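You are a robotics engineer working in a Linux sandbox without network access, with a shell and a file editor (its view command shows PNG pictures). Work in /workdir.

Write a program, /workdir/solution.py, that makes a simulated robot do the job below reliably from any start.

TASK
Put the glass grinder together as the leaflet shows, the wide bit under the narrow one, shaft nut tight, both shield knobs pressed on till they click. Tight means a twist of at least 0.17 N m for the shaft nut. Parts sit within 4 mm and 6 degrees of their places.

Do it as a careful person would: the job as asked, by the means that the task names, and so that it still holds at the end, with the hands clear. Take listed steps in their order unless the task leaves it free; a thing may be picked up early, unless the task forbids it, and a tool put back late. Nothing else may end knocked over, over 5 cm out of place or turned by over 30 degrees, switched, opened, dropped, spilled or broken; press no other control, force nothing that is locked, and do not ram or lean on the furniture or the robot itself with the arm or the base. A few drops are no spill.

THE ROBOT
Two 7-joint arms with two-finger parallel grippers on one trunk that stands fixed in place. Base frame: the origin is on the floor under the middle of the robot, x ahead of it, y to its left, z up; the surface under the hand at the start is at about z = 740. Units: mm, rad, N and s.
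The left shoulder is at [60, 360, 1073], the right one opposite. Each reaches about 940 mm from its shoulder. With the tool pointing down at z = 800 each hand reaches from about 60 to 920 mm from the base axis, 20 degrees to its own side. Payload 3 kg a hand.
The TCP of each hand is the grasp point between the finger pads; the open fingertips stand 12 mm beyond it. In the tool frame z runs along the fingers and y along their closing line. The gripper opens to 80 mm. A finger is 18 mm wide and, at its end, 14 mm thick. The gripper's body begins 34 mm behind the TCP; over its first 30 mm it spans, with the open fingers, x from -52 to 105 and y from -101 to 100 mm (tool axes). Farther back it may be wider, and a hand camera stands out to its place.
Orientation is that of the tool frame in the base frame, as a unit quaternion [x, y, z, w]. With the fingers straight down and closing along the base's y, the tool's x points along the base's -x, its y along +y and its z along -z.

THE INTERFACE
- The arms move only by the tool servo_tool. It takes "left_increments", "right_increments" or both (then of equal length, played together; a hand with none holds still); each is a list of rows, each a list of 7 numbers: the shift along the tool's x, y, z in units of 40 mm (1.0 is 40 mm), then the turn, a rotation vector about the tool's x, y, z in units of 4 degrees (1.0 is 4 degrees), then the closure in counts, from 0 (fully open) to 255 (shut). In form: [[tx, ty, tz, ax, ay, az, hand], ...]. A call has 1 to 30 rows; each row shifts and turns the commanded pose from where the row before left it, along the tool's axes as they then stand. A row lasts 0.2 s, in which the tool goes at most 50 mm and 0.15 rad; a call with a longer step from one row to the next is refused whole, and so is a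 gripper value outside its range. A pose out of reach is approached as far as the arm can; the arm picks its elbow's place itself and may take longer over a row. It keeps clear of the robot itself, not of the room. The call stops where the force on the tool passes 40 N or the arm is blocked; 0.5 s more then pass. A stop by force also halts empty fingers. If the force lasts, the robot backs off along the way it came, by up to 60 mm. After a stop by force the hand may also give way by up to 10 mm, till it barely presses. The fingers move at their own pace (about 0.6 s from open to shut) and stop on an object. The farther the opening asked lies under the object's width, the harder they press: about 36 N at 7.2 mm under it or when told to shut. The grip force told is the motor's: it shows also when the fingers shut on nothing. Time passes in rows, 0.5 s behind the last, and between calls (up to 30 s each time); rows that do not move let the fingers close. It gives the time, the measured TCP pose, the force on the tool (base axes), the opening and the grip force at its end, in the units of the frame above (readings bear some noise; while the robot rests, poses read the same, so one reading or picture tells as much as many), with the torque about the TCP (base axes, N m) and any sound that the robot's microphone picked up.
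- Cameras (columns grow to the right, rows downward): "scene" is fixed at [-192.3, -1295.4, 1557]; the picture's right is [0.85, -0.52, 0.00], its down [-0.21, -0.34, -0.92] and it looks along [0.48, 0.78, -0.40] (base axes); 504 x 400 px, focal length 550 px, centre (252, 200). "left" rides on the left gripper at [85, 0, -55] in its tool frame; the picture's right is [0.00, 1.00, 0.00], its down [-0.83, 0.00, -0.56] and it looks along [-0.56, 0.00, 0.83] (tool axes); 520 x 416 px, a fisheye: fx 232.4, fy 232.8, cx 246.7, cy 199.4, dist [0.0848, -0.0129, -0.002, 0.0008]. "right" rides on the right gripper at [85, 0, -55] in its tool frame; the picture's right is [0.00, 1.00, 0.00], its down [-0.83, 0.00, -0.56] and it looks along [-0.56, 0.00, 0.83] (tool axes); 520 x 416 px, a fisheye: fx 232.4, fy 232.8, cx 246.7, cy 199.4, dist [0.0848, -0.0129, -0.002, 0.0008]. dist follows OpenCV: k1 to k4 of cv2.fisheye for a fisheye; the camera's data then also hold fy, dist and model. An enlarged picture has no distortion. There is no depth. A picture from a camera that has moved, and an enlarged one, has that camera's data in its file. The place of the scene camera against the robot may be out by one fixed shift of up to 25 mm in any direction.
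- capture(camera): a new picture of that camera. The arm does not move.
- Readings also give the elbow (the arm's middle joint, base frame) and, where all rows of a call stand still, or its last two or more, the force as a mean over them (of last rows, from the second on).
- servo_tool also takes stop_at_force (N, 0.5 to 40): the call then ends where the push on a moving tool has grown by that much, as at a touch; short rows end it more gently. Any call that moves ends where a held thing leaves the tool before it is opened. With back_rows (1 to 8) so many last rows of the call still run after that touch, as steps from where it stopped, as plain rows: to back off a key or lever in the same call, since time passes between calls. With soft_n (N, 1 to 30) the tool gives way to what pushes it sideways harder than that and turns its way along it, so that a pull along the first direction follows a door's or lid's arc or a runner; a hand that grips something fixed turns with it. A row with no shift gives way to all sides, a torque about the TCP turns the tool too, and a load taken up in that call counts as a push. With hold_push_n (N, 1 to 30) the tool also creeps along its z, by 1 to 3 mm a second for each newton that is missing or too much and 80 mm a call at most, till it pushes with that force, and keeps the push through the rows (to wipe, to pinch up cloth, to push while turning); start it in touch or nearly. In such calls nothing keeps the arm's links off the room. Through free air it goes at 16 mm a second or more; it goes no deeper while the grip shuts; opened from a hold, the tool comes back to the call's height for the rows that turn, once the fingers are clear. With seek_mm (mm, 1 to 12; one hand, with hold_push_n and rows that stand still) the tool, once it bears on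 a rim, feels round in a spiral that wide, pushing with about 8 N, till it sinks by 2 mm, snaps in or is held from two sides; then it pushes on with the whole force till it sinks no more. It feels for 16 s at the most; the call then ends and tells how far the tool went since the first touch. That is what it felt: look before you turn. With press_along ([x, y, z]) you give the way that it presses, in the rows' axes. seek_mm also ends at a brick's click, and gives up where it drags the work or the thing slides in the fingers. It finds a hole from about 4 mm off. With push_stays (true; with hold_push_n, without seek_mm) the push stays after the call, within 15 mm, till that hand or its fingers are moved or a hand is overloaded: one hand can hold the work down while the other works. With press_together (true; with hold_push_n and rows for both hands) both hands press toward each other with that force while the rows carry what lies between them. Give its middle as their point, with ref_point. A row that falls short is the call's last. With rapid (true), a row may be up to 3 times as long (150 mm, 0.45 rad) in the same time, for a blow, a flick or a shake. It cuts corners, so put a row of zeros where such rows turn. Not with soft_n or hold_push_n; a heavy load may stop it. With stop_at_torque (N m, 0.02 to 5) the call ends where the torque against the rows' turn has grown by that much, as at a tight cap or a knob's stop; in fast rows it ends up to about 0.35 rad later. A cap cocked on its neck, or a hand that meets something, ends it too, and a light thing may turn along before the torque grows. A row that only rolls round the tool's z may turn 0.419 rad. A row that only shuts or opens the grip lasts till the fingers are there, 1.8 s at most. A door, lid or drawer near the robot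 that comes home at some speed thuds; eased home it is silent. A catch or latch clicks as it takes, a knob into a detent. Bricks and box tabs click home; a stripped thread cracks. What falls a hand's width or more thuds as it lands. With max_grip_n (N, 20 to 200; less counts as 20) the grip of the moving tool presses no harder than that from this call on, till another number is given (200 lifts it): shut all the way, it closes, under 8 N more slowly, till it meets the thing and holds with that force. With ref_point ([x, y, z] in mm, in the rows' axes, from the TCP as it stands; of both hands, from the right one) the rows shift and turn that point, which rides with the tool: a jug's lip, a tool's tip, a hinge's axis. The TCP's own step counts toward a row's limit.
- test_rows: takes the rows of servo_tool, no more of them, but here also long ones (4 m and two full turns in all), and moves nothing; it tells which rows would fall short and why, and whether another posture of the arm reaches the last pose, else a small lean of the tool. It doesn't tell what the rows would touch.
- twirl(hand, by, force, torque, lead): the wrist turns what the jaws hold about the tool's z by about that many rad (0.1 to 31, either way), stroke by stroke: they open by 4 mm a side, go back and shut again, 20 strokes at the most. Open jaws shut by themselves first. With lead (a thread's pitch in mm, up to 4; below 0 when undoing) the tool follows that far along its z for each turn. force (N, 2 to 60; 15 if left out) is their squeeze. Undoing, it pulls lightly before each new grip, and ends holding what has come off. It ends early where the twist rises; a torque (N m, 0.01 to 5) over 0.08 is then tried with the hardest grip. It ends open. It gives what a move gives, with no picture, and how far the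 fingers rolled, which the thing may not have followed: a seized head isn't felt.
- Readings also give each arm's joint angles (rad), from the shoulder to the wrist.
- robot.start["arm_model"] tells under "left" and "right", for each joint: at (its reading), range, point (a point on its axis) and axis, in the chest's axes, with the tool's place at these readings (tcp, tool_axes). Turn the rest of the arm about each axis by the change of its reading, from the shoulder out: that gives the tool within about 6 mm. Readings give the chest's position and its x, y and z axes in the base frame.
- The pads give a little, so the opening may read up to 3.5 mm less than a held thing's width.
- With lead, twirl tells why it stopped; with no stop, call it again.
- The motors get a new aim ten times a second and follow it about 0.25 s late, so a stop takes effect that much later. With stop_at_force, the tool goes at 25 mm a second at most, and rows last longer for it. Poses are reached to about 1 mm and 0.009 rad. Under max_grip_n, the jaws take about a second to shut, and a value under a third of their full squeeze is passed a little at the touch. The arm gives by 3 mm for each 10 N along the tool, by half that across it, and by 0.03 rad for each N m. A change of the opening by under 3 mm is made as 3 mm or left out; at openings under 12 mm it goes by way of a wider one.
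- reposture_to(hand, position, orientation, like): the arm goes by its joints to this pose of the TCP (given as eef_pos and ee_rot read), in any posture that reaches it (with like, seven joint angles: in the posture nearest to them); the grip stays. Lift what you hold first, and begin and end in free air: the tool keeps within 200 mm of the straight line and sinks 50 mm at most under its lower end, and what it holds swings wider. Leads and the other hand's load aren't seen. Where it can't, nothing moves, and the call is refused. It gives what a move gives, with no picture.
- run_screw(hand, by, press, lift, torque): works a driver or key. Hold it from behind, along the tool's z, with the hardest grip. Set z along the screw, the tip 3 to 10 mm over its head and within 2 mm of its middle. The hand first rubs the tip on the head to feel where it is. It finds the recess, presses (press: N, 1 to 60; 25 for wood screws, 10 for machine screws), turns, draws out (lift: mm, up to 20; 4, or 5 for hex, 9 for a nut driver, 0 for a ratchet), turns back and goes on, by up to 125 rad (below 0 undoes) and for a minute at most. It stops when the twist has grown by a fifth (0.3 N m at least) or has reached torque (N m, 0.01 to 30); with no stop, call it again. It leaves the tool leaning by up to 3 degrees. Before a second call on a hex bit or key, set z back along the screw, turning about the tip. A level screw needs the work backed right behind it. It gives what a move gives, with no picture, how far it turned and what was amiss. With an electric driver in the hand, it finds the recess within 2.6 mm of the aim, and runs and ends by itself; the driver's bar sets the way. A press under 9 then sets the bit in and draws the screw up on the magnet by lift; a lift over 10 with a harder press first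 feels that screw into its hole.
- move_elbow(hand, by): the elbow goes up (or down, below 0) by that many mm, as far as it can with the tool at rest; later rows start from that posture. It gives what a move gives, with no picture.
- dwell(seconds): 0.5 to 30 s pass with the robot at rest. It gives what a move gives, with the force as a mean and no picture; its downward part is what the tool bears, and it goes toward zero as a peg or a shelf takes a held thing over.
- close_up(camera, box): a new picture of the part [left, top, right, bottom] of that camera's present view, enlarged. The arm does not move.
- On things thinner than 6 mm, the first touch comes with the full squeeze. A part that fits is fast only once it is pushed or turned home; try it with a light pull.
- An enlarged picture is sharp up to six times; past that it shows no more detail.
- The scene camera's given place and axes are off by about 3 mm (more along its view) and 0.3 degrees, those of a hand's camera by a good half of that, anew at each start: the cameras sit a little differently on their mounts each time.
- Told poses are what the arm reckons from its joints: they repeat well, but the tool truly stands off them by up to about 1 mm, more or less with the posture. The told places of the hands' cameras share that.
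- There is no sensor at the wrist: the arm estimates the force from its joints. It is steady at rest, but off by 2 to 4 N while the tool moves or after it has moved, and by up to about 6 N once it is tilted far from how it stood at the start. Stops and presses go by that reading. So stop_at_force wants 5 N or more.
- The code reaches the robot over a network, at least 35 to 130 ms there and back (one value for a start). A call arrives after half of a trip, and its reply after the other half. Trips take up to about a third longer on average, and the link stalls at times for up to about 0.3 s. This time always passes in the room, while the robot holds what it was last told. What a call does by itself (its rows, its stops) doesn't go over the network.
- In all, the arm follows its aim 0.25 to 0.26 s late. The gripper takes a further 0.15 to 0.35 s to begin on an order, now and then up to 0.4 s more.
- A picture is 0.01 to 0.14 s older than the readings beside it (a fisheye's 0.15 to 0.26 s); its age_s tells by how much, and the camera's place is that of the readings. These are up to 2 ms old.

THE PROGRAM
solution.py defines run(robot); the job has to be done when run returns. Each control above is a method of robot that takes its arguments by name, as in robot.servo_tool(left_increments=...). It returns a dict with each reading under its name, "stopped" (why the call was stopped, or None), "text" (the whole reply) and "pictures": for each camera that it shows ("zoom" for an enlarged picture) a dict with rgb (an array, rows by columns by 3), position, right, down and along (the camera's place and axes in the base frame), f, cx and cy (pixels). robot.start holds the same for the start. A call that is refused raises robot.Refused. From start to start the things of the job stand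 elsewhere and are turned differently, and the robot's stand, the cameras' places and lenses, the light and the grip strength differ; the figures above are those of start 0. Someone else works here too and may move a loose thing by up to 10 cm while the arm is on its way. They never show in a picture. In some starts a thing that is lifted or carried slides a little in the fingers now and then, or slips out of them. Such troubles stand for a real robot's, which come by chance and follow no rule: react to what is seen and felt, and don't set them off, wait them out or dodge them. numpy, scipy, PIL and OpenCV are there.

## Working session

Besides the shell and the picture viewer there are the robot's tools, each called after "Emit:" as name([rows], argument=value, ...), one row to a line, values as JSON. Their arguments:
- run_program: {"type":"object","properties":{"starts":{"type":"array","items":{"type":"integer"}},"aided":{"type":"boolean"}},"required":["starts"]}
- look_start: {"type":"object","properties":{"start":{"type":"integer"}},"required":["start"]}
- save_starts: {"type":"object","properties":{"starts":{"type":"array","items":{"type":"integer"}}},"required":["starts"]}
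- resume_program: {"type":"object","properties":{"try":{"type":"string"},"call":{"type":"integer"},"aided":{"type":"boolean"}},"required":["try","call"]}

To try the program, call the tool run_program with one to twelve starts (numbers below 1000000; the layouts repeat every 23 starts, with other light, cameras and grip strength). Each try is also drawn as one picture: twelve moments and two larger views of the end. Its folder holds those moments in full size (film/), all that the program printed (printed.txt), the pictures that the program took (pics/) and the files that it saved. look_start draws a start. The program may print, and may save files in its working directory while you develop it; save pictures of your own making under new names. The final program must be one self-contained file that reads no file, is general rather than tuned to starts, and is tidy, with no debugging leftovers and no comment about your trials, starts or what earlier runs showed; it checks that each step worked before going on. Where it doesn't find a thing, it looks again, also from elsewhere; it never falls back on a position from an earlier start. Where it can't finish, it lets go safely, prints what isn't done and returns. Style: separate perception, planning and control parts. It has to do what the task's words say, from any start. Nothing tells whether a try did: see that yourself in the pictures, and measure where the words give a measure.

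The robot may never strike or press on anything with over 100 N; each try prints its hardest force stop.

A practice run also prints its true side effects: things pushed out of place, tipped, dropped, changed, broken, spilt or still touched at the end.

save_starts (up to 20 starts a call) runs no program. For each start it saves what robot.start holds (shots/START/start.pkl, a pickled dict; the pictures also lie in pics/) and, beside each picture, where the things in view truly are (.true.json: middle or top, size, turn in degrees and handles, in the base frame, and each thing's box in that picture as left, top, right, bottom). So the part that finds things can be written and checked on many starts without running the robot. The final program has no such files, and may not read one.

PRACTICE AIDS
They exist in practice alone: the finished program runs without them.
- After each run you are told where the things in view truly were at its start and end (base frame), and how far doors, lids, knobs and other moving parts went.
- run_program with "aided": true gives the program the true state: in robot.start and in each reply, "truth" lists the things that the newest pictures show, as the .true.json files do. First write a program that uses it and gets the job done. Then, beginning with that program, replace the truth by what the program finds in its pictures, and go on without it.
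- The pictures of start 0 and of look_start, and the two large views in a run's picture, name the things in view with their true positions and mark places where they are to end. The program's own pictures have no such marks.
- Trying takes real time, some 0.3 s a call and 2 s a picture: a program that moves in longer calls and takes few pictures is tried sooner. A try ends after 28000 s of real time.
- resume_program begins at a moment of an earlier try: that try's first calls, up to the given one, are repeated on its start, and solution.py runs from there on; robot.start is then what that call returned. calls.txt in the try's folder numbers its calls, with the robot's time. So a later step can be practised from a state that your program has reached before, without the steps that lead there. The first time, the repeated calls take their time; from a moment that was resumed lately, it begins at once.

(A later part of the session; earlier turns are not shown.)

```bash
cd /workdir; cat src/plan.py
```

```text
from space import *

# ======================================================================
# PLANNING: grasps, and routes from where a part lies to its seat
# ======================================================================

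PAD = np.array([(x, 0, z) for x in np.arange(-8.5, 9) for z in np.arange(-5.5, 12)])
PAD_WEIGHTS = np.clip((9 - np.maximum(abs(PAD[:, 0]), abs(PAD[:, 2] - 3))) / 2.5, 0, 1)
LEAST_ROOM = 1.2
HOVER = 4.0


@dataclass(eq=False)
class Grasp:
    """A pose of the hand in a part's frame."""
    kind: Kind
    pose: np.ndarray
    pinch: Pinch
    cost: float = 0.0

    @property
    def width(self):
        return self.pinch.width

    @property
    def opening(self):
        return max(round(self.width + self.pinch.bulge) + 9, 13)

    def fits(self):
        """Does the hand, shut and open, touch the part with its pads alone?"""
        return all(clearance(hand_shape(opening), self.pose, self.kind.shape, SAME, 2.0) >= LEAST_ROOM
                   for opening in (round(self.width) + 4, self.opening))


@dataclass
class Stance:
    """An arm that holds a part somewhere."""
    arm: object
    grasp: Grasp
    tool: np.ndarray
    cost: float

    @property
    def part(self):
        return self.tool @ inverse(self.grasp.pose)


@dataclass
class Route:
    """A pick, and what follows it: the part is placed, set down to rest, given to the other hand or dragged."""
    cost: float
    pick: Stance
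    place: Stance = None
    rest: Stance = None
    give: Stance = None
    take: Stance = None
    drag: Stance = None


def way_out(tool):
    """The way along which open fingers come to a standing part and leave it: as steep as their pads allow."""
    closing = tool[:3, 1]
    return unit(Z - closing * closing[2]) if abs(closing[2]) < 0.7 else -tool[:3, 2]


def pinch_grasps(kind, pinch):
    """The grasps on one pair of faces, priced by how much of the pads bears and how far off centre."""
    half = np.maximum(pinch.half, 0.5)
    reaches = half + (1.5 if kind.is_round else 4, 6)
    ticks = [np.linspace(-reach, reach, 2 * min(math.ceil(reach / 1.5), 8) + 1) for reach in reaches]
    places = np.array([(u, 0, v) for u, v in itertools.product(*ticks)])
    centre = carry(inverse(pinch.pose), kind.shape.centre)
    rows = []
    for angle in range(0, 360, 15):
        tool = turn(Y, angle) @ shift(0, 0, -3)
        touch = (places[:, None] + carry(tool, PAD))[..., ::2]
        weights = np.clip(half + 0.5 - abs(touch), 0, 1).prod(2) * PAD_WEIGHTS
        bearing = weights.sum(1)
        middles = (touch * weights[..., None]).sum(1) / (bearing[:, None] + 1e-9)
        rows += [(moved(tool, place), *row) for place, *row in zip(places, bearing, middles - centre[::2])]
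    most = max(bearing for _, bearing, _ in rows)
    for tool, bearing, lever in rows:
        if bearing > 0.3 * most:
            aside = abs(tool[0, 3] + 3 * tool[0, 2]) / 8 if kind.is_round else 0
            cost = pinch.cost + 3 * (1 - bearing / most) ** 2 + (lever[0] / 55) ** 2 + abs(lever[1]) / 150 + aside
            yield Grasp(kind, pinch.pose @ tool, pinch, cost)
            yield Grasp(kind, pinch.pose @ tool @ ROUND_ABOUT, pinch, cost)


@functools.lru_cache(None)
def grasps_of(kind):
    """All grasps of a part that differ by more than its symmetries, the cheapest first."""
    found = {}
    for pinch in kind.pinches:
        for grasp in pinch_grasps(kind, pinch):
            twins = np.round((kind.symmetries @ grasp.pose)[:, :3].reshape(-1, 12) * 10 + 0.013).astype(int)
            found.setdefault(tuple(twins[np.lexsort(twins.T)[0]]), grasp)
    return sorted(found.values(), key=lambda grasp: grasp.cost)


class Station:
    """The ways in which an arm can hold a part that stands in one of some like poses, worked out as needed."""

    def __init__(self, arm, space, poses, grasps, least=LEAST_ROOM, shunned=()):
        self.arm, self.space, self.grasps, self.least = arm, space, grasps, least
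        self.tools = poses[None] @ np.array([grasp.pose for grasp in grasps])[:, None]
        lowest = (self.tools[..., 2, :3] @ hand_shape(13).corners.T).min(-1) + self.tools[..., 2, 3]
        self.costs = np.where(lowest > TABLE + least, reach_cost(arm, self.tools), np.inf)
        for tool in shunned:
            alike = (self.tools[..., :3, :3] * tool[:3, :3]).sum((2, 3)) > 2.85
            self.costs += 2.0 * (alike & (np.linalg.norm(self.tools[..., :3, 3] - tool[:3, 3], axis=2) < 15))
        self.bounds = self.costs.min(1)
        self.known = {}

    def best(self, k):
        """The cheapest stance for the k-th grasp, or None."""
        if k not in self.known:
            self.known[k] = self._work_out(k) if self.grasps[k].fits else None
        return self.known[k]

    def _work_out(self, k):
        grasp, hand, least, best = self.grasps[k], hand_shape(self.grasps[k].opening), self.least, None
        shut = hand_shape(round(grasp.width) - 3 * grasp.kind.is_soft)
        near = np.flatnonzero(np.isfinite(self.costs[k]))
        if len(near) <= 4:
            near = [s for s in near if self.space.room(hand, self.tools[k, s], 2.0, least) >= least]
        if not len(near):
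            return None
        tools = self.tools[k, near]
        postures, spare = self.arm.kinematics.solve(tools)
        costs = self.costs[k, near] + joint_cost(spare) + 0.1 * abs(postures[:, 6] - self.arm.joints[6])
        for s in np.argsort(costs):
            if costs[s] >= (best.cost - 0.1 if best else np.inf):
                break
            room = self.space.room(hand, tools[s], 7.0, least)
            if room < least:
                continue
            above = min(self.space.room(hand, withdrawn(self.arm, tools[s], way_out(tools[s]) * rise), 14.0, least)
                        for rise in (12, 30, 50))
            cost = costs[s] + (1 - room / 7) ** 2 + 2 * (1 - above / 14) ** 2
            if above >= least and cost < (best.cost if best else np.inf):
                if self.space.link_room(self.arm, postures[s]) > 5 and self.space.room(shut, tools[s], 1.0) > least - 1.2:
                    best = Stance(self.arm, grasp, tools[s], float(cost))
        return best


class Held:
    """Stands in for a station where the part is in a hand already."""

    def __init__(self, arm):
        self.arm, self.bounds = arm, np.zeros(1)
        self.grasps = [Grasp(arm.load.kind, inverse(arm.hold), arm.grasp.pinch)]
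        self.grasps[0].fits = True

    def best(self, k):
        return Stance(self.arm, self.grasps[k], self.arm.pose, 0.0)


def best_carry(start, end, limit=np.inf):
    """The cheapest grasp that serves at two stations: its cost and both stances, or None."""
    own = np.array([grasp.cost for grasp in start.grasps])
    bounds, best, found = own + start.bounds + end.bounds, None, 0
    for k in np.argsort(bounds):
        if bounds[k] >= limit or found == 25:
            break
        place = end.best(k)
        pick = place and own[k] + place.cost + start.bounds[k] < limit and start.best(k)
        if pick:
            found += 1
            if own[k] + pick.cost + place.cost < limit:
                limit = own[k] + pick.cost + place.cost
                best = (limit, pick, place)
    return best


def spread_out(station):
    """The numbers of a station's cheapest grasps, one for each turn and neighbourhood."""
    chosen = {}
    for k in np.argsort([grasp.cost for grasp in station.grasps] + station.bounds):
        pose = station.grasps[k].pose
        key = (*np.round(pose[:3, :3].ravel(), 2), *np.round((pose[:3, 3] + 3 * pose[:3, 2]) / 11))
        if station.bounds[k] < 3.5 and key not in chosen and station.grasps[k].fits:
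            chosen[key] = k
    return np.array(list(chosen.values()), int)


def find_meeting(giver, taker, giving, taking, space):
    """Where two hands can both hold a part, given their grasps: the cost and the part's pose, or None."""
    wrists = [carry(grasp.pose, (0, 0, -200)) for grasp in (giving, taking)]
    middle = (giving.pose[:3, 3] + taking.pose[:3, 3]) / 2
    across = unit(wrists[0] - wrists[1]) * giver.side
    ahead = unit(np.cross(across, np.cross(middle - sum(wrists) / 2, across)))
    own = inverse(frame(np.stack([np.cross(across, ahead), across, ahead], 1), middle))
    parts = np.array([shift(x, 0, z) @ turn(Z, yaw) @ turn(Y, 180 - pitch) @ own for (x, z), yaw, pitch
                      in itertools.product(((500, 980), (600, 1060)), (0, -25, 25), (-15, 10, 35, 60))])
    costs, postures = np.zeros(len(parts)), []
    for arm, grasp in ((giver, giving), (taker, taking)):
        joints, spare = arm.kinematics.solve(parts @ grasp.pose)
        costs += joint_cost(spare - 0.1) + 0.2 * reach_cost(arm, parts @ grasp.pose)
        postures.append(joints)
    for k in np.argsort(costs)[:np.isfinite(costs).sum()]:
        hands = [(hand_shape(grasp.opening), parts[k] @ grasp.pose) for grasp in (giving, taking)]
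        other = Space(arm_bodies(giver, hands[0][1], postures[0][k], giving.opening))
        if (all(space.room(*body, 30) >= 30 for body in (*hands, (giving.kind.shape, parts[k])))
                and other.link_room(taker, postures[1][k]) > 25):
            return costs[k], parts[k]
    return None


def hands_are_apart(giving, taking):
    """Can one hand come to a part, and the other leave it, along their fingers?"""
    return all(clearance(hand_shape(giving.opening), giving.pose @ shift(0, 0, -a),
                         hand_shape(taking.opening), taking.pose @ shift(0, 0, -b), 9.0) > 8.0
               for a, b in ((0, 0), (0, 25), (25, 0), (0, 60), (60, 0)))


def best_handover(start, end, space):
    """The cheapest route on which one hand picks a part and the other takes it from there, or None."""
    firsts, seconds = spread_out(start), spread_out(end)
    if not len(firsts) or not len(seconds):
        return None
    twins = start.grasps[0].kind.symmetries
    giving = np.array([start.grasps[k].pose for k in firsts])[:, None, None]
    taking = (twins[None] @ np.array([end.grasps[k].pose for k in seconds])[:, None])[None]
    own = [np.array([station.grasps[k].cost + station.bounds[k] for k in numbers])
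           for station, numbers in ((start, firsts), (end, seconds))]
    apart = [np.linalg.norm((giving - taking)[..., :3, :] @ (0, 0, depth, 1), axis=-1) for depth in (3, -50, -200)]
    costs = own[0][:, None, None] + own[1][:, None] + 2 * np.maximum(0, 1 - apart[2] / 330)
    costs = np.where((apart[0] > 27) & (apart[1] > 75) & (apart[2] > 250), costs, np.inf)
    for flat_index in np.argsort(costs, axis=None)[:min(6000, np.isfinite(costs).sum())]:
        i, j, s = np.unravel_index(flat_index, costs.shape)
        first, second = start.grasps[firsts[i]], end.grasps[seconds[j]]
        second = Grasp(second.kind, twins[s] @ second.pose, second.pinch)
        if start.best(firsts[i]) and end.best(seconds[j]) and hands_are_apart(first, second):
            meeting = find_meeting(start.arm, end.arm, first, second, space)
            if meeting:
                give, take = (Stance(arm, grasp, meeting[1] @ grasp.pose, 0.0)
                              for arm, grasp in ((start.arm, first), (end.arm, second)))
                return Route(costs[i, j, s] + meeting[0], start.best(firsts[i]), give=give, take=take)
    return None


def find_free_spot(arms, space):
    """A bare place on the table that both hands reach."""
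    spots = np.array([(x, y, TABLE + 8) for x in range(380, 720, 15) for y in range(-220, 221, 15)], float)
    standing = Space(body for body in space.bodies if body[0].radius < 1000)
    room = np.min([standing.distance(spots + Z * rise, 160.0) - rise / 3 for rise in (0, 60, 120)], axis=0)
    far = np.max([np.linalg.norm(spots[:, :2] - arm.kinematics.shoulder[:2], axis=1) for arm in arms], axis=0)
    return spots[np.argmax(np.minimum(room, 110) - np.maximum(far - 700, 0) - far / 20)] - Z * 8


def resting_poses(kind, lie, spot):
    """All poses in which a thing can rest at a spot in a given way."""
    yaws = [0] if kind.is_round and abs(lie[2, 2]) > 0.9 else range(0, 360, 15)
    twins = kind.symmetries[::len(kind.symmetries) // len(kind.twins) // 2] if kind.is_round and len(yaws) > 1 \
        else kind.symmetries
    return np.array([kind.resting(turn(Z, yaw) @ lie, *spot) @ twin for yaw in yaws for twin in twins])


def seat_station(arm, space, step, seat, grasps, least=LEAST_ROOM):
    station = Station(arm, space, seat @ step.kind.symmetries, grasps, least)
    if step.screwed:
        station.bounds[[abs(grasp.pose[2, 2]) < 0.995 or length(grasp.pose[:2, 3]) > 2 for grasp in grasps]] = np.inf
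    return station


def plan_regrip(arms, step, seat, space):
    """The stance in which a hand can hold a part all the way down to its seat, or None."""
    for least, arm in itertools.product((LEAST_ROOM, 0.0), arms):
        station = seat_station(arm, space, step, seat, grasps_of(step.kind), least)
        found = best_carry(station, station)
        if found:
            return found[1]
    return None


@functools.lru_cache(None)
def touches_of(kind):
    """Poses in which the parted fingertips hover over a flat thing, priced by how far off its middle."""
    low, high = kind.shape.boxes[0]
    pinch, touches = Pinch(SAME, 16, (0, 0)), []
    places = itertools.product(*np.linspace(low + 12, high - 12, 5).T[:2], [high[2] + HOVER])
    for place, yaw, lean in itertools.product(places, range(0, 360, 15), (0, -20, -35, -46)):
        tool = tool_pose(place, yaw, lean) @ shift(9, 0, -12)
        tips = carry(tool, [(-9, 24 * side, 12) for side in SIDES])[:, :2]
        if (tips > low[:2]).all() and (tips < high[:2]).all():
            touches.append(Grasp(kind, tool, pinch, length(place[:2] - kind.shape.centre[:2]) / 60))
    return touches


def best_drag(arms, thing, space):
    """The cheapest route on which a hand's fingertips draw a flat thing nearer, or None."""
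    arm = min(arms, key=lambda arm: length(arm.kinematics.shoulder - thing.centre))
    home, shape = unit((arm.kinematics.shoulder - thing.centre) * (1, 1, 0)), thing.kind.shape
    space = Space(body for body in space.bodies if body[0].extent(body[1])[:, 2].sum() > TABLE + 1)
    least, ends = min(15.0, space.room(shape, thing.pose, 15.0) - 1), []
    for swing in (0, -20, 20, -40, 40):
        poses = (moved(thing.pose, carry(turn(Z, swing), home) * far) for far in range(15, 136, 15))
        ends += list(itertools.takewhile(lambda pose: space.room(shape, pose, 15.0) >= least, poses))[2:]
    if not ends:
        return None
    end = min(ends, key=lambda pose: length(pose[:3, 3] - arm.kinematics.shoulder))
    found = best_carry(*(Station(arm, space, pose[None], touches_of(thing.kind)) for pose in (thing.pose, end)))
    return found and Route(found[0] + 20, found[1], drag=found[2])


def best_rest(starts, thing, space, spot, limit):
    """The cheapest route that sets a thing down at a spot, more upright than it was or else nearer; or None."""
    kind, best = thing.kind, None
    tilt = min(angle_between((thing.pose @ twin)[:3, 2], Z) for twin in kind.twins)
    most = tilt + (-20 if length((thing.centre - spot)[:2]) < 60 else 20)
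    for lie in kind.lies:
        its_tilt = kind.gap(kind.about_centre(lie), SAME)[1]
        poses, detour = resting_poses(kind, lie, spot), 2.0 + its_tilt / 15
        for start in starts:
            if its_tilt < most or start.arm.load:
                found = best_carry(start, Station(start.arm, space, poses, start.grasps), limit - detour)
                if found:
                    limit = found[0] + detour
                    best = Route(limit, found[1], rest=found[2])
    return best


def plan_route(arms, thing, step, seat, space, shunned):
    """How to bring a thing, held or not, to its seat or nearer to it; None if no hand can do that."""
    kind, seat = thing.kind, moved(seat, Z * step.short)
    held = [Held(arm) for arm in arms if arm.load is thing]
    starts = held or [Station(arm, space, thing.pose @ kind.symmetries, grasps_of(kind), shunned=shunned) for arm in arms]
    best = Route(np.inf, None)
    for start in starts:
        end = seat_station(start.arm, space, step, seat, start.grasps, -0.5 if held else LEAST_ROOM)
        found = best_carry(start, end, best.cost)
        best = Route(found[0], found[1], place=found[2]) if found else best
    if best.cost < (np.inf if held else 6.0):
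        return best
    if kind.can_be_set_down:
        best = best_rest(starts, thing, space, find_free_spot(arms, space), best.cost) or best
    elif kind.bears and not held:
        return best if best.pick else best_drag(arms, thing, space)
    else:
        for start in starts:
            taker = arms[start.arm is arms[0]]
            route = best_handover(start, seat_station(taker, space, step, seat, grasps_of(kind)), space)
            best = route if route and route.cost + 2.0 < best.cost else best
    return best if best.pick else None
```

```bash
cd /workdir; cat src/control.py src/handle.py
```

```text
from plan import *

# ======================================================================
# CONTROL: one arm
# ======================================================================

WIDEST = 80.1
MOST_ROWS = 30
SQUASH = 8.0


class Mishap(Exception):
    """Something did not go as planned; the step is to be tried anew."""


class Loss(Mishap):
    """A thing is not where it was thought to be."""

    def __init__(self, thing, place):
        super().__init__(f"the {thing.kind.name} is not {place}")
        self.thing = thing


class Link:
    """The robot's interface and its newest readings."""

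    def __init__(self, robot):
        self.robot, self.readings = robot, dict(robot.start)
        self.is_settled = True

    def call(self, name, **arguments):
        try:
            reply = getattr(self.robot, name)(**arguments)
        except self.robot.Refused as refusal:
            raise Mishap(f"{name} was refused: {refusal}")
        self.readings.update(reply)
        self.is_settled = name in ("dwell", "close_up")
        return reply

    def settle(self):
        if not self.is_settled:
            self.call("dwell", seconds=0.5)


def eased(start, leg):
    """The same way from a start pose, begun and ended gently."""
    poses, rows = [start, *leg], np.arange(len(leg) + 2)
    speeds = np.minimum(np.minimum(rows + 1, len(rows) - rows), 3)
    marks = np.cumsum(speeds) / speeds.sum() * len(leg) - 1e-9
    return [between(poses[int(mark)], poses[int(mark) + 1], mark % 1) for mark in marks]


class Arm:
    """An arm with its hand and its camera. load is the thing it holds, hold that thing's pose in the tool's frame."""

    def __init__(self, link, name, side):
        self.link, self.name, self.side = link, name, side
        self.kinematics = Kinematics(link.readings, name)
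        self.camera = Camera(link.readings["pictures"][name])
        self.closure = 0.0
        self.load = self.hold = self.grasp = None

    def reading(self, name):
        return np.array(self.link.readings[f"{self.name}_{name}"], float)

    @property
    def pose(self):
        return frame(Rotation.from_quat(self.reading("ee_rot")).as_matrix(), self.reading("eef_pos"))

    @property
    def joints(self):
        return self.reading("joint angles")

    @property
    def opening(self):
        return float(self.reading("grip_width"))

    def bearing(self, pose):
        """The hand's pose that gives its load a pose."""
        return pose @ inverse(self.hold)

    def act(self, name, **arguments):
        reply = self.link.call(name, **arguments)
        if self.load:
            self.load.pose = self.pose @ self.hold
            if "left the tool" in str(reply["stopped"]):
                self.link.settle()
                self.check_grip()
                raise Mishap(f"the {self.load.kind.name} has slipped")
        return reply

    def servo(self, poses, **options):
        """One row to each pose."""
        rows, last = [], self.pose
        for pose in poses:
            step, last = inverse(last) @ pose, pose
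            rows.append([*map(float, step[:3, 3] / 40), *map(float, np.degrees(rotvec(step[:3, :3])) / 4), self.closure])
        return self.act("servo_tool", **{f"{self.name}_increments": rows}, **options)

    def unwind(self):
        """Brings an elbow that has strayed back over the shoulder; the hand stays where it is."""
        (upright,), (spare,) = self.kinematics.solve([self.pose])
        strayed, pose = self.joints, self.pose
        count = math.floor(abs(strayed[2]) / 0.3) if spare > 0.1 else 0
        for joints in np.linspace(strayed, upright, count + 1)[1:]:
            with contextlib.suppress(Mishap):
                self.act("reposture_to", hand=self.name, position=pose[:3, 3].tolist(), like=joints.tolist(),
                         orientation=Rotation.from_matrix(pose[:3, :3]).as_quat().tolist())

    def follow(self, legs):
        """Goes along legs of poses through free air."""
        calls, last = [[]], self.pose
        for leg in legs:
            if not leg or len(leg) == 1 and max(gap(last, leg[0])) < 0.05:
                continue
            for part in np.array_split(leg, math.ceil(len(leg) / (MOST_ROWS - 2))):
                poses, last = eased(last, part), part[-1]
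                calls += [[]] if len(calls[-1]) + len(poses) > MOST_ROWS else []
                calls[-1] += poses
        for poses in filter(None, calls):
            stopped = self.servo(poses)["stopped"]
            distance, angle = gap(self.pose, poses[-1])
            if stopped or distance > 12 or angle > 5:
                raise Mishap(f"the {self.name} arm did not get through: {stopped or 'out of reach'}")

    def slide(self, target, step=20.0):
        self.follow([straight(self.pose, target, step)])

    def aim(self, target):
        """Goes to a pose close by, and works off what the joints' friction leaves."""
        self.slide(target, 8.0)
        for _ in range(3):
            self.link.settle()
            distance, angle = gap(self.pose, target)
            if distance < 0.45 and angle < 0.35:
                break
            self.servo([between(self.pose, target, 0.6)])

    def feel(self, target, force, step):
        """Goes straight to a target in rows of step mm unless something resists; tells whether it did."""
        poses = straight(self.pose, target, step, 2.0)
        for first in range(0, len(poses), MOST_ROWS):
            if self.servo(poses[first:first + MOST_ROWS], stop_at_force=force)["stopped"]:
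                return True
        return False

    def press(self, force, poses, **options):
        """Pushes straight down with a force while it goes through some poses; returns the reply."""
        return self.servo(poses, hold_push_n=force, press_along=(-self.pose[2, :3]).tolist(), **options)

    def set_opening(self, opening, **options):
        self.closure = float(np.clip(255 * (1 - opening / WIDEST), 0, 255))
        self.servo([self.pose], **options)

    def grip(self, thing, grasp, hold):
        """Shuts the fingers on a thing, which then has the given pose in the tool's frame."""
        self.set_opening(max(grasp.width - thing.kind.squeeze, 0))
        self.load, self.grasp, self.hold = thing, grasp, hold
        self.check_grip()

    def check_grip(self):
        is_slack = self.reading("finger_force") < 1.0
        if is_slack or not -SQUASH < self.opening - self.grasp.width < 2.0 or self.opening < 0.4:
            thing = self.load
            self.release()
            raise Loss(thing, "in the fingers")

    def release(self):
        self.load = None
        self.set_opening(self.grasp.opening)

    def picture(self, box):
        self.link.settle()
        picture = self.link.call("close_up", camera=self.name, box=box)["pictures"]["zoom"]
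        return View(picture, self.reading("eef_pos"), self.opening, self.camera)

    def calibrate(self):
        """Finds the camera's true place on the tool from pictures of the pads."""
        shifts = []
        for opening in (70, 50, 30):
            self.set_opening(opening)
            shifts.append(camera_shift(self.views(carry(self.pose, pads_shapes(opening)[0].corners))[0]))
        self.camera.mount = moved(self.camera.mount, np.median(shifts, axis=0))
        self.set_opening(60)

    def views(self, points):
        """Enlarged pictures that show some points."""
        self.link.settle()
        return [self.picture(box) for box in self.camera.boxes(self.pose, points)]
from scout import *

# ======================================================================
# CONTROL: picking up, setting down and handing over
# ======================================================================

TOUCH = 7.0
DRAGGING = 10.0
STAND_OFF = 50.0


class Handler(Scout):
    """Takes parts up and passes them on, and checks each move by sight and by feel."""

    def fetch(self, thing, stance):
        """Picks a thing up and lifts it clear."""
        self.take_hold(thing, stance)
        self.lift(stance.arm)

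    def take_hold(self, thing, stance):
        arm, grasp, kind = stance.arm, stance.grasp, thing.kind
        own, out = inverse(thing.pose) @ stance.tool, way_out(stance.tool)
        self.go(arm, withdrawn(arm, stance.tool, out * STAND_OFF))
        arm.set_opening(grasp.opening)
        self.confirm(thing, arm.views(carry(thing.pose, kind.shape.corners)))
        tool = thing.pose @ own
        arm.slide(moved(tool, out * 25))
        if arm.feel(tool, TOUCH, 4.0):
            raise Mishap(f"the fingers met something on their way to the {kind.name}")
        arm.aim(tool)
        arm.grip(thing, grasp, inverse(own))

    def confirm(self, thing, views):
        """Fits a standing thing's pose anew; it counts as lost if it is not there any more."""
        pose, score = refit(thing.kind, thing.pose, views, self.scene.bodies(thing), belief((2, 2, 0.7), (0.4, 0.4, 3)))
        if score < DOUBTFUL or thing.kind.gap(pose, thing.pose)[0] > 4:
            raise Loss(thing, "where it was")
        thing.pose = pose

    def lift(self, arm):
        """Draws the load out of whatever it stands in."""
        space, (shape, pose) = Space(self.obstacles()), arm.load.body
        rise = next((rise for rise in (22, 35, 50, 65) if space.room(shape, moved(pose, Z * rise), 2.0) > 0), 80)
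        if arm.feel(withdrawn(arm, arm.pose, Z * rise), 15.0, 5.0):
            raise Mishap(f"the {arm.load.kind.name} is caught")
        arm.slide(withdrawn(arm, arm.pose, Z * 25))
        self.check_hold(arm)

    def check_hold(self, arm, views=None):
        """Measures how the load sits in the fingers, and whether it is there at all."""
        arm.check_grip()
        thing, kind = arm.load, arm.load.kind
        views = views or arm.views(carry(thing.pose, kind.shape.corners))
        pose, score = find_held(kind, arm.grasp.width, arm.hold, views, self.scene.bodies(thing))
        arm.hold, thing.pose = inverse(views[0].tool) @ pose, pose
        return score

    def lower(self, arm, pose):
        """Lets the load down to a pose; tells how far above it the load met something."""
        tool = arm.bearing(pose)
        if arm.pose[2, 3] > tool[2, 3] + 14 and arm.feel(moved(tool, Z * 10), TOUCH, 4.0):
            return arm.pose[2, 3] - tool[2, 3]
        arm.feel(moved(tool, -Z * 1.5), TOUCH, 1.5)
        return arm.pose[2, 3] - tool[2, 3]

    def let_go(self, arm):
        """Opens the fingers and draws them clear."""
        arm.release()
        out = way_out(arm.pose)
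        arm.slide(withdrawn(arm, arm.pose, out * STAND_OFF), 10.0)

    def set_down(self, arm, stance):
        thing, pose = arm.load, stance.part
        self.go(arm, arm.bearing(moved(pose, Z * 35)))
        self.check_hold(arm)
        arm.aim(arm.bearing(moved(pose, Z * 8)))
        self.lower(arm, pose)
        self.let_go(arm)
        thing.pose = pose

    def drag(self, thing, start, end):
        """Draws a flat thing along the table under the fingertips."""
        arm = start.arm
        self.go(arm, withdrawn(arm, start.tool, Z * STAND_OFF))
        arm.set_opening(start.grasp.opening)
        self.confirm(thing, arm.views(carry(thing.pose, thing.kind.shape.corners)))
        arm.slide(moved(start.tool, Z * 10))
        arm.feel(moved(start.tool, -Z * (HOVER + 5)), TOUCH, 2.0)
        touch, way = arm.pose, end.tool[:3, 3] - start.tool[:3, 3]
        arm.press(DRAGGING, [touch] * 4 + straight(touch, moved(touch, way), 6.0))
        thing.pose = moved(thing.pose, (arm.pose[:3, 3] - touch[:3, 3]) * (1, 1, 0))
        arm.servo(straight(arm.pose, moved(arm.pose, Z * STAND_OFF), 8.0))
        raise Loss(thing, "measured where it has been dragged")

    def hand_over(self, give, take):
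        """Passes the load of one hand to the other."""
        giver, taker, thing = give.arm, take.arm, give.arm.load
        self.go(giver, give.tool)
        self.check_hold(giver)
        own = take.grasp.pose
        self.travel(taker, thing.pose @ own @ shift(0, 0, -65))
        taker.set_opening(take.grasp.opening + 6)
        views = taker.views(carry(thing.pose, thing.kind.shape.corners))
        blockers = [*self.scene.bodies(thing), (hand_shape(round(giver.opening)), giver.pose)]
        pose, _ = refit(thing.kind, thing.pose, views, blockers, belief((1.5, 1.5, 1.5), (0.7, 0.7, 0.7)))
        taker.slide(pose @ own @ shift(0, 0, -30))
        if taker.feel(pose @ own, TOUCH, 4.0):
            raise Mishap(f"the hands met over the {thing.kind.name}")
        taker.aim(pose @ own)
        taker.grip(thing, take.grasp, inverse(own))
        giver.release()
        giver.slide(giver.pose @ shift(0, 0, -65), 10.0)
        self.check_hold(taker)
```

```bash
cd /workdir; cat src/job.py src/scout.py
```

```text
from handle import *

# ======================================================================
# CONTROL: the job, step by step
# ======================================================================

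TRIES = 7
LIGHT_PUSH = 15.0
TWIST = 0.25
PITCH = 1.25


class Job(Handler):
    """Puts the grinder together. placed holds the parts that are in or on their seats, secured the steps felt to hold."""

    def __init__(self, robot):
        super().__init__(robot)
        self.steps, self.placed, self.secured, self.shunned = leaflet_steps(), {}, set(), []

    @property
    def housing(self):
        return self.scene.of_kind(HOUSING)[0]

    def seat_of(self, step):
        """Where a step's part belongs, going by the housing and by the parts that take it."""
        home = self.housing.pose
        mates = [(mate, place) for mate, place in step.mates if mate in self.placed]
        if not mates:
            return home @ step.seat
        planned = np.array([(*place, step.seat[2, 3] + step.entry) for _, place in mates])
        actual = np.array([carry(inverse(home) @ self.placed[mate].pose @ inverse(mate.seat), point)
                           for (mate, _), point in zip(mates, planned)])
        swing = heading(actual[-1] - actual[0]) - heading(planned[-1] - planned[0])
        return home @ shift(*actual.mean(0)[:2]) @ turn(Z, swing) @ shift(*-planned.mean(0)[:2]) @ step.seat

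    def above(self, step, height):
        return moved(self.seat_of(step), Z * height)

    def offset(self, step, pose):
        """How far a pose of a step's part is beside its seat, above it, and turned against it."""
        seat = self.seat_of(step)
        way = carry(pose, step.kind.shape.centre) - carry(seat, step.kind.shape.centre)
        return length(way[:2]), way[2], step.kind.gap(pose, seat)[1]

    def refit_assembly(self, views, start, trust):
        """Fits the housing, with all that is on it, to pictures; tells how well they agree."""
        refit_group(self.scene, [self.housing, *self.placed.values()], views, start, trust)
        return agreement(HOUSING, self.housing.pose, views, self.scene.bodies(self.housing))

    def refit_mates(self, step, views):
        """Measures how the parts that take a step's part stand within the play of their own seats."""
        for mate in {mate for mate, _ in step.mates if mate in self.placed}:
            thing, lean = self.placed[mate], 1.0 if mate.kind is POST else 0.05
            trust = belief((0.4, 0.4, 0.1), (lean, lean, 0.3), pivot=-thing.kind.shape.centre)
            thing.pose, _ = refit(thing.kind, thing.pose, views, self.scene.bodies(thing), trust)

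    def route_for(self, step, thing):
        return plan_route(self.arms, thing, step, self.seat_of(step), Space(self.obstacles(thing)), self.shunned)

    def loose(self, kind):
        return [thing for thing in self.scene.of_kind(kind) if thing not in self.placed.values()]

    def take_up(self, step):
        """Gets a step's part into a hand that can seat it; returns the stance in which it can."""
        for _ in range(10):
            things = [arm.load for arm in self.arms if arm.load] or self.loose(step.kind)
            routes = [(route, thing) for thing in things if (route := self.route_for(step, thing))]
            if not routes:
                raise Mishap(f"no hand can bring the {step.name} to its seat")
            route, thing = min(routes, key=lambda pair: pair[0].cost)
            if route.drag:
                self.drag(thing, route.pick, route.drag)
            elif route.pick.arm.load is None:
                self.shunned.append(route.pick.tool)
                self.fetch(thing, route.pick)
            elif route.place:
                return route.place
            elif route.rest:
                self.set_down(route.pick.arm, route.rest)
            else:
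                self.hand_over(route.give, route.take)
        raise Mishap(f"the {step.name} does not come to lie as needed")

    def line_up(self, stance, step):
        """Brings a hand's load right over its seat, going by sight."""
        arm, shape, space = stance.arm, step.kind.shape, Space(self.obstacles())
        arm.hold = inverse(stance.tool) @ self.above(step, step.short)
        height = next(height for height in itertools.count(step.entry + 30, 10)
                      if space.room(shape, self.above(step, height), 10) >= 10)
        self.go(arm, withdrawn(arm, arm.bearing(self.seat_of(step)), Z * height))
        wide = arm.views(carry(self.housing.pose, HOUSING.shape.corners))
        self.refit_assembly(wide, levelled(self.housing.pose, TABLE), belief((2, 2, 1), (0.3, 0.3, 0.5)))
        self.check_hold(arm)
        arm.slide(withdrawn(arm, arm.bearing(self.seat_of(step)), Z * height))
        if arm.feel(arm.bearing(self.above(step, step.entry + 5)), TOUCH, 5.0):
            raise Mishap(f"the {step.name} met something on its way down")
        close = arm.views(np.vstack([carry(pose, shape.corners) for pose in (self.above(step, step.entry - 10), arm.load.pose)]))
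        self.check_hold(arm, close)
        self.refit_assembly(wide + close, self.housing.pose, belief((0.7, 0.7, 0.5), (0.15, 0.15, 0.2)))
        self.refit_mates(step, wide + close)
        arm.aim(arm.bearing(self.above(step, step.entry + 2.5)))

    def insert(self, arm, step, short):
        """Lets the load down till it is short mm above its seat; where it catches, feels for the way and pushes."""
        if step.push > LIGHT_PUSH:
            arm.set_opening(0)
        left = self.lower(arm, self.above(step, short))
        for _ in range(5):
            if left < 3 and (step in self.secured or not step.clicks):
                break
            self.push(arm, step, seek_mm=3)
            before, left = left, self.offset(step, arm.load.pose)[1] - short
            if before - left < 1.5:
                break
        if 1.2 < left < 3 or left < 3 and step.clicks and step not in self.secured:
            self.push(arm, step)

    def push(self, arm, step, **options):
        reply = arm.press(step.push, [arm.pose] * (2 if options else 8), **options)
        if step.clicks and "click" in reply["text"]:
            self.secured.add(step)

    def screw_down(self, arm, step):
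        """Starts the load on its thread and turns it till it is tight."""
        thing = arm.load
        if self.offset(step, thing.pose)[1] > step.entry and self.lower(arm, self.above(step, step.entry - 4)) > 5:
            self.push(arm, step, seek_mm=3)
        arm.load = None
        self.placed[step] = thing
        for _ in range(5):
            stopped = arm.act("twirl", hand=arm.name, by=31, force=15, torque=TWIST, lead=PITCH)["stopped"]
            if "rose to the torque" in str(stopped):
                self.secured.add(step)
                break
        thing.pose = self.seat_of(step)

    def drive(self, arm, step, short):
        """Puts the load, which is lined up, into its seat and lets it go."""
        thing = arm.load
        if step.screwed:
            self.screw_down(arm, step)
        else:
            self.insert(arm, step, short)
            if self.offset(step, thing.pose)[1] > step.entry - 2.5:
                raise Mishap(f"the {step.name} does not go into its seat")
        self.placed[step] = thing
        self.let_go(arm)
        self.inspect(step, arm.views(carry(thing.pose, thing.kind.shape.corners)))

    def drive_on(self, step):
        """Takes a new hold of a part that stands proud of its seat, and drives it on."""
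        thing = self.placed[step]
        stance = plan_regrip(self.arms, step, self.seat_of(step), Space(self.obstacles(thing)))
        if stance is None:
            raise Mishap(f"no hand can get at the {step.name}")
        height = self.offset(step, thing.pose)[1]
        thing.pose = self.above(step, height)
        stance.tool = moved(stance.tool, Z * height)
        self.take_hold(thing, stance)
        del self.placed[step]
        self.drive(stance.arm, step, 0.0)

    def inspect(self, step, views):
        """Measures how far a placed part is above its seat; it is lost if it is not there at all."""
        thing = self.placed[step]
        for _ in range(2):
            pose, score = find_seated(step, self.seat_of(step), views, self.scene.bodies(thing))
            beside, height, angle = self.offset(step, pose)
            if score > DOUBTFUL and beside < 3.5 and angle < (5 if height < 3 else 20):
                thing.pose = pose if height > 2.5 else self.seat_of(step)
                return
            views = self.look_at(thing.centre, 15 + 1.1 * thing.kind.shape.radius, 2, thing, earlier=views)
        raise Loss(thing, "in its seat")

    def is_done(self, step):
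        return (step in self.placed and self.offset(step, self.placed[step].pose)[1] < 1
                and (step in self.secured or not (step.screwed or step.clicks)))

    def forget(self, thing):
        super().forget(thing)
        self.placed = {step: part for step, part in self.placed.items() if part is not thing}
        self.secured &= set(self.placed)

    def recover(self):
        """Draws the hands up from whatever they have met."""
        for arm in self.arms:
            if arm.pose[2, 3] < 1020:
                with contextlib.suppress(Mishap):
                    arm.servo(straight(arm.pose, withdrawn(arm, arm.pose, Z * 40), 5.0), stop_at_force=30)

    def attempt(self, step):
        if step in self.placed:
            self.drive_on(step)
        elif self.loose(step.kind):
            stance = self.take_up(step)
            self.line_up(stance, step)
            self.drive(stance.arm, step, step.short)
        else:
            self.look_for(step.kind)

    def do(self, step):
        """Does one step, over again if need be; tells whether it is done."""
        self.shunned = []
        for _ in range(TRIES):
            if self.is_done(step):
                break
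            try:
                self.attempt(step)
            except Mishap as mishap:
                print(f"{step.name}: {mishap}")
                if isinstance(mishap, Loss):
                    self.forget(mishap.thing)
                self.recover()
        return self.is_done(step)

    def assemble(self):
        for step in self.steps:
            if not self.do(step):
                break
        for arm in self.arms:
            self.park(arm)
from control import *

# ======================================================================
# CONTROL: getting about, and looking for things
# ======================================================================

OVERVIEW_HEIGHT = 1085.0
OVERVIEW_BOX = [115, 5, 379, 269]
# Places and yaws from which the hands see the whole table between them, in the order of a tour.
OVERVIEWS = {"right": [(465, -330, 0), (465, -100, 0), (625, 20, 0), (625, -210, 0), (765, -330, 0), (750, -100, 0),
                       (750, -100, 180), (765, -330, 180), (600, -400, 90)],
             "left": [(465, 380, 0), (465, 130, 0), (625, 250, 0), (640, 520, 50), (720, 520, 10), (765, 380, 0),
                      (750, 130, 0), (750, 130, -180), (765, 380, -180)]}
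LOOSE_KINDS = [TRAY, SHIELD, GRID, GRID, FENCE, SEAL, FILLER, SPONGE, WIDE_BIT, NARROW_BIT, NUT, KNOB, KNOB]


class Scout:
    """Moves the hands among the things, and keeps track of where these are."""

    def __init__(self, robot):
        self.link = Link(robot)
        self.arms = [Arm(self.link, "left", 1), Arm(self.link, "right", -1)]
        self.scene, self.last_seen = Scene(), {}

    def other(self, arm):
        return self.arms[arm is self.arms[0]]

    def obstacles(self, *left_out):
        held = [arm.load for arm in self.arms]
        return self.scene.fixtures + self.scene.bodies(*left_out, *held)

    def travel(self, arm, target, *left_out):
        other = self.other(arm)
        bodies = self.obstacles(*left_out) + arm_bodies(other, other.pose, other.joints, other.opening)
        bodies += [other.load.body] if other.load else []
        path = find_path(arm, target, Space(bodies))
        if path is None:
            raise Mishap(f"the {arm.name} arm finds no way")
        over, down = path
        arm.follow(over)
        if sum(map(len, over)) > 3:
            arm.unwind()
        arm.follow([down])

    def park(self, arm):
        if gap(arm.pose, parking_pose(arm))[0] > 20:
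            self.travel(arm, parking_pose(arm))

    def go(self, arm, target, *left_out):
        """Takes a hand to a pose, with the other one out of the way."""
        self.park(self.other(arm))
        self.travel(arm, target, *left_out)

    def overview(self, near=None, within=np.inf, swing=0):
        """Wide pictures of the table, or of its part around a point."""
        views = []
        for arm in self.arms[::-1]:
            for x, y, yaw in OVERVIEWS[arm.name]:
                if near is None or length(near[:2] - (x, y) - 40 * turn(Z, yaw)[:2, 0]) < within:
                    with contextlib.suppress(Mishap):
                        self.go(arm, tool_pose((x, y, OVERVIEW_HEIGHT), yaw - swing * arm.side))
                        views.append(arm.picture(OVERVIEW_BOX))
        return views

    def look_at(self, centre, radius, count, *left_out, earlier=(), arms=None):
        """Close pictures of a ball from so many sides."""
        views, eyes, stands = [], [view.eye for view in earlier], 0
        while stands < count and len(eyes) < len(earlier) + count + 2:
            arm, tool = find_viewpoint(arms or self.arms, centre, radius, Space(self.obstacles()),
                                       self.scene.bodies(*left_out), eyes)
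            if arm is None:
                break
            eyes.append(carry(tool, arm.camera.mount[:3, 3]))
            with contextlib.suppress(Mishap):
                self.go(arm, tool)
                views += arm.views(centre + ring(8) * radius)
                stands += 1
        if not views:
            raise Mishap("no hand can get a look there")
        return views

    def examine(self, kind, centre, within):
        """Looks closely for a thing within some distance of a point; returns it, and how well the pictures agree."""
        radius = 1.15 * kind.shape.radius + within
        views = self.look_at(centre, radius, 2)
        pose, score = find_lying(self.scene, kind, centre, within, views)
        if 0.25 < score < SURE:
            views += self.look_at(carry(pose, kind.shape.centre), radius, 1, earlier=views)
            pose, score = max(find_lying(self.scene, kind, centre, within, views),
                              find_tumbled(self.scene, kind, pose, views), key=lambda found: found[1])
        return Thing(kind, pose), score * (not collides(self.scene, kind, pose))

    def find(self, kind, views, floors):
        """Adds a thing to the scene that wide pictures hint at and close ones bear out; None if there is none."""
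        rise = min(np.ptp(kind.shape.bounds, axis=0)) * (0.2 if kind.bears else 0.5)
        best, best_score = None, LIKELY
        for pose, _ in itertools.islice(find_candidates(self.scene, kind, views, rise, floors), 4):
            with contextlib.suppress(Mishap):
                thing, score = self.examine(kind, carry(pose, kind.shape.centre), 10)
                if score > best_score:
                    best, best_score = thing, score
            if best_score > SURE:
                break
        if best:
            self.scene.things.append(best)
        return best

    def find_fixture(self, kind, views, rise):
        """The pose of one of the large things that the others stand around or in."""
        pose, score = next(find_candidates(self.scene, kind, views, rise), (None, 0.0))
        if score < 0.2:
            raise Mishap(f"the {kind.name} is not to be seen")
        return pose

    def find_holder(self, holder, colour, rise, views):
        """Adds a holder to the scene, and what stands in it; returns them all."""
        pose = levelled(self.find_fixture(loaded(holder, colour), views, rise), TABLE)
        return [self.scene.add(holder, pose)] + [self.scene.add(kind, pose @ shift(*at)) for kind, at in LOADS[holder]]

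    def measure_housing(self, members):
        """Fits the housing to close pictures, along with the parts that ride on it."""
        housing, *riders = members
        views = self.look_at(housing.centre, 150, 3, *members)
        guesses = [levelled(housing.pose, TABLE) @ turn(Z, yaw) for yaw in (0, -1.5, 1.5, -3, 3)]
        pose, _ = search(HOUSING, guesses, patch(12, 1.5, X, Y), views, self.scene.bodies(housing), 1.5, LEVEL, 3)
        refit_group(self.scene, members, views, pose, LEVEL)

    def measure_loads(self, members, views):
        """Fits a holder to close pictures, and then each of the things that stand in it."""
        holder, *loads = members
        for thing, (_, at) in zip(loads, LOADS[holder.kind]):
            thing.pose = holder.pose @ shift(*at)
        pose, _ = search(loaded(holder.kind, "wood"), [holder.pose @ turn(Z, yaw) for yaw in (0, -2, 2, -4, 4)],
                         patch(8, 1.5, X, Y), views, self.scene.bodies(*members), 1.5, LEVEL, 3)
        refit_group(self.scene, members, views, pose, LEVEL)
        for thing in loads:
            trust = belief((3, 1.5, 0.7), (2, 0.5, 1), thing.pose[:3, :3], -thing.kind.shape.centre)
            thing.pose, _ = refit(thing.kind, thing.pose, views, self.scene.bodies(thing), trust)

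    def forget(self, thing):
        self.scene.things.remove(thing)
        self.last_seen[thing.kind] = thing.centre

    def look_for(self, kind):
        """Looks for a missing thing where it was last, then all over the table, and then from other sides."""
        near = self.last_seen.pop(kind, None)
        for within, swing in ((230, 0), (np.inf, 0), (np.inf, 70))[near is None:]:
            views = self.overview(near, within, swing)
            if views and self.find(kind, views, [thing for thing in self.scene.things if thing.kind.bears]):
                return
        raise Mishap(f"the {kind.name} is nowhere to be seen")

    def survey(self):
        """Finds the cameras' true places on the hands, the table's bounds and the whole kit."""
        for arm in self.arms:
            arm.calibrate()
        scene, views = self.scene, self.overview()
        for arm in self.arms:
            arm.camera.balance([view for view in views if view.camera is arm.camera])
        find_walls(scene, views)
        scene.fixtures.append(leaflet_stand(scene.add(LEAFLET, self.find_fixture(LEAFLET, views, 130))))
        housing = scene.add(HOUSING, self.find_fixture(HOUSING, views, DECK))
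        board, rack = (self.find_holder(*holder, views) for holder in ((BOARD, "wood", 14), (RACK, "yellow", 50)))
        self.measure_housing([housing])
        self.measure_loads(board, self.look_at(board[0].centre + 30 * Z, 135, 3, *board))
        self.measure_loads(rack, self.look_at(rack[0].centre + 30 * Z, 100, 3, *rack))
        for kind in LOOSE_KINDS:
            self.find(kind, views, board[:1] if kind.shape.radius < 60 else ())
```

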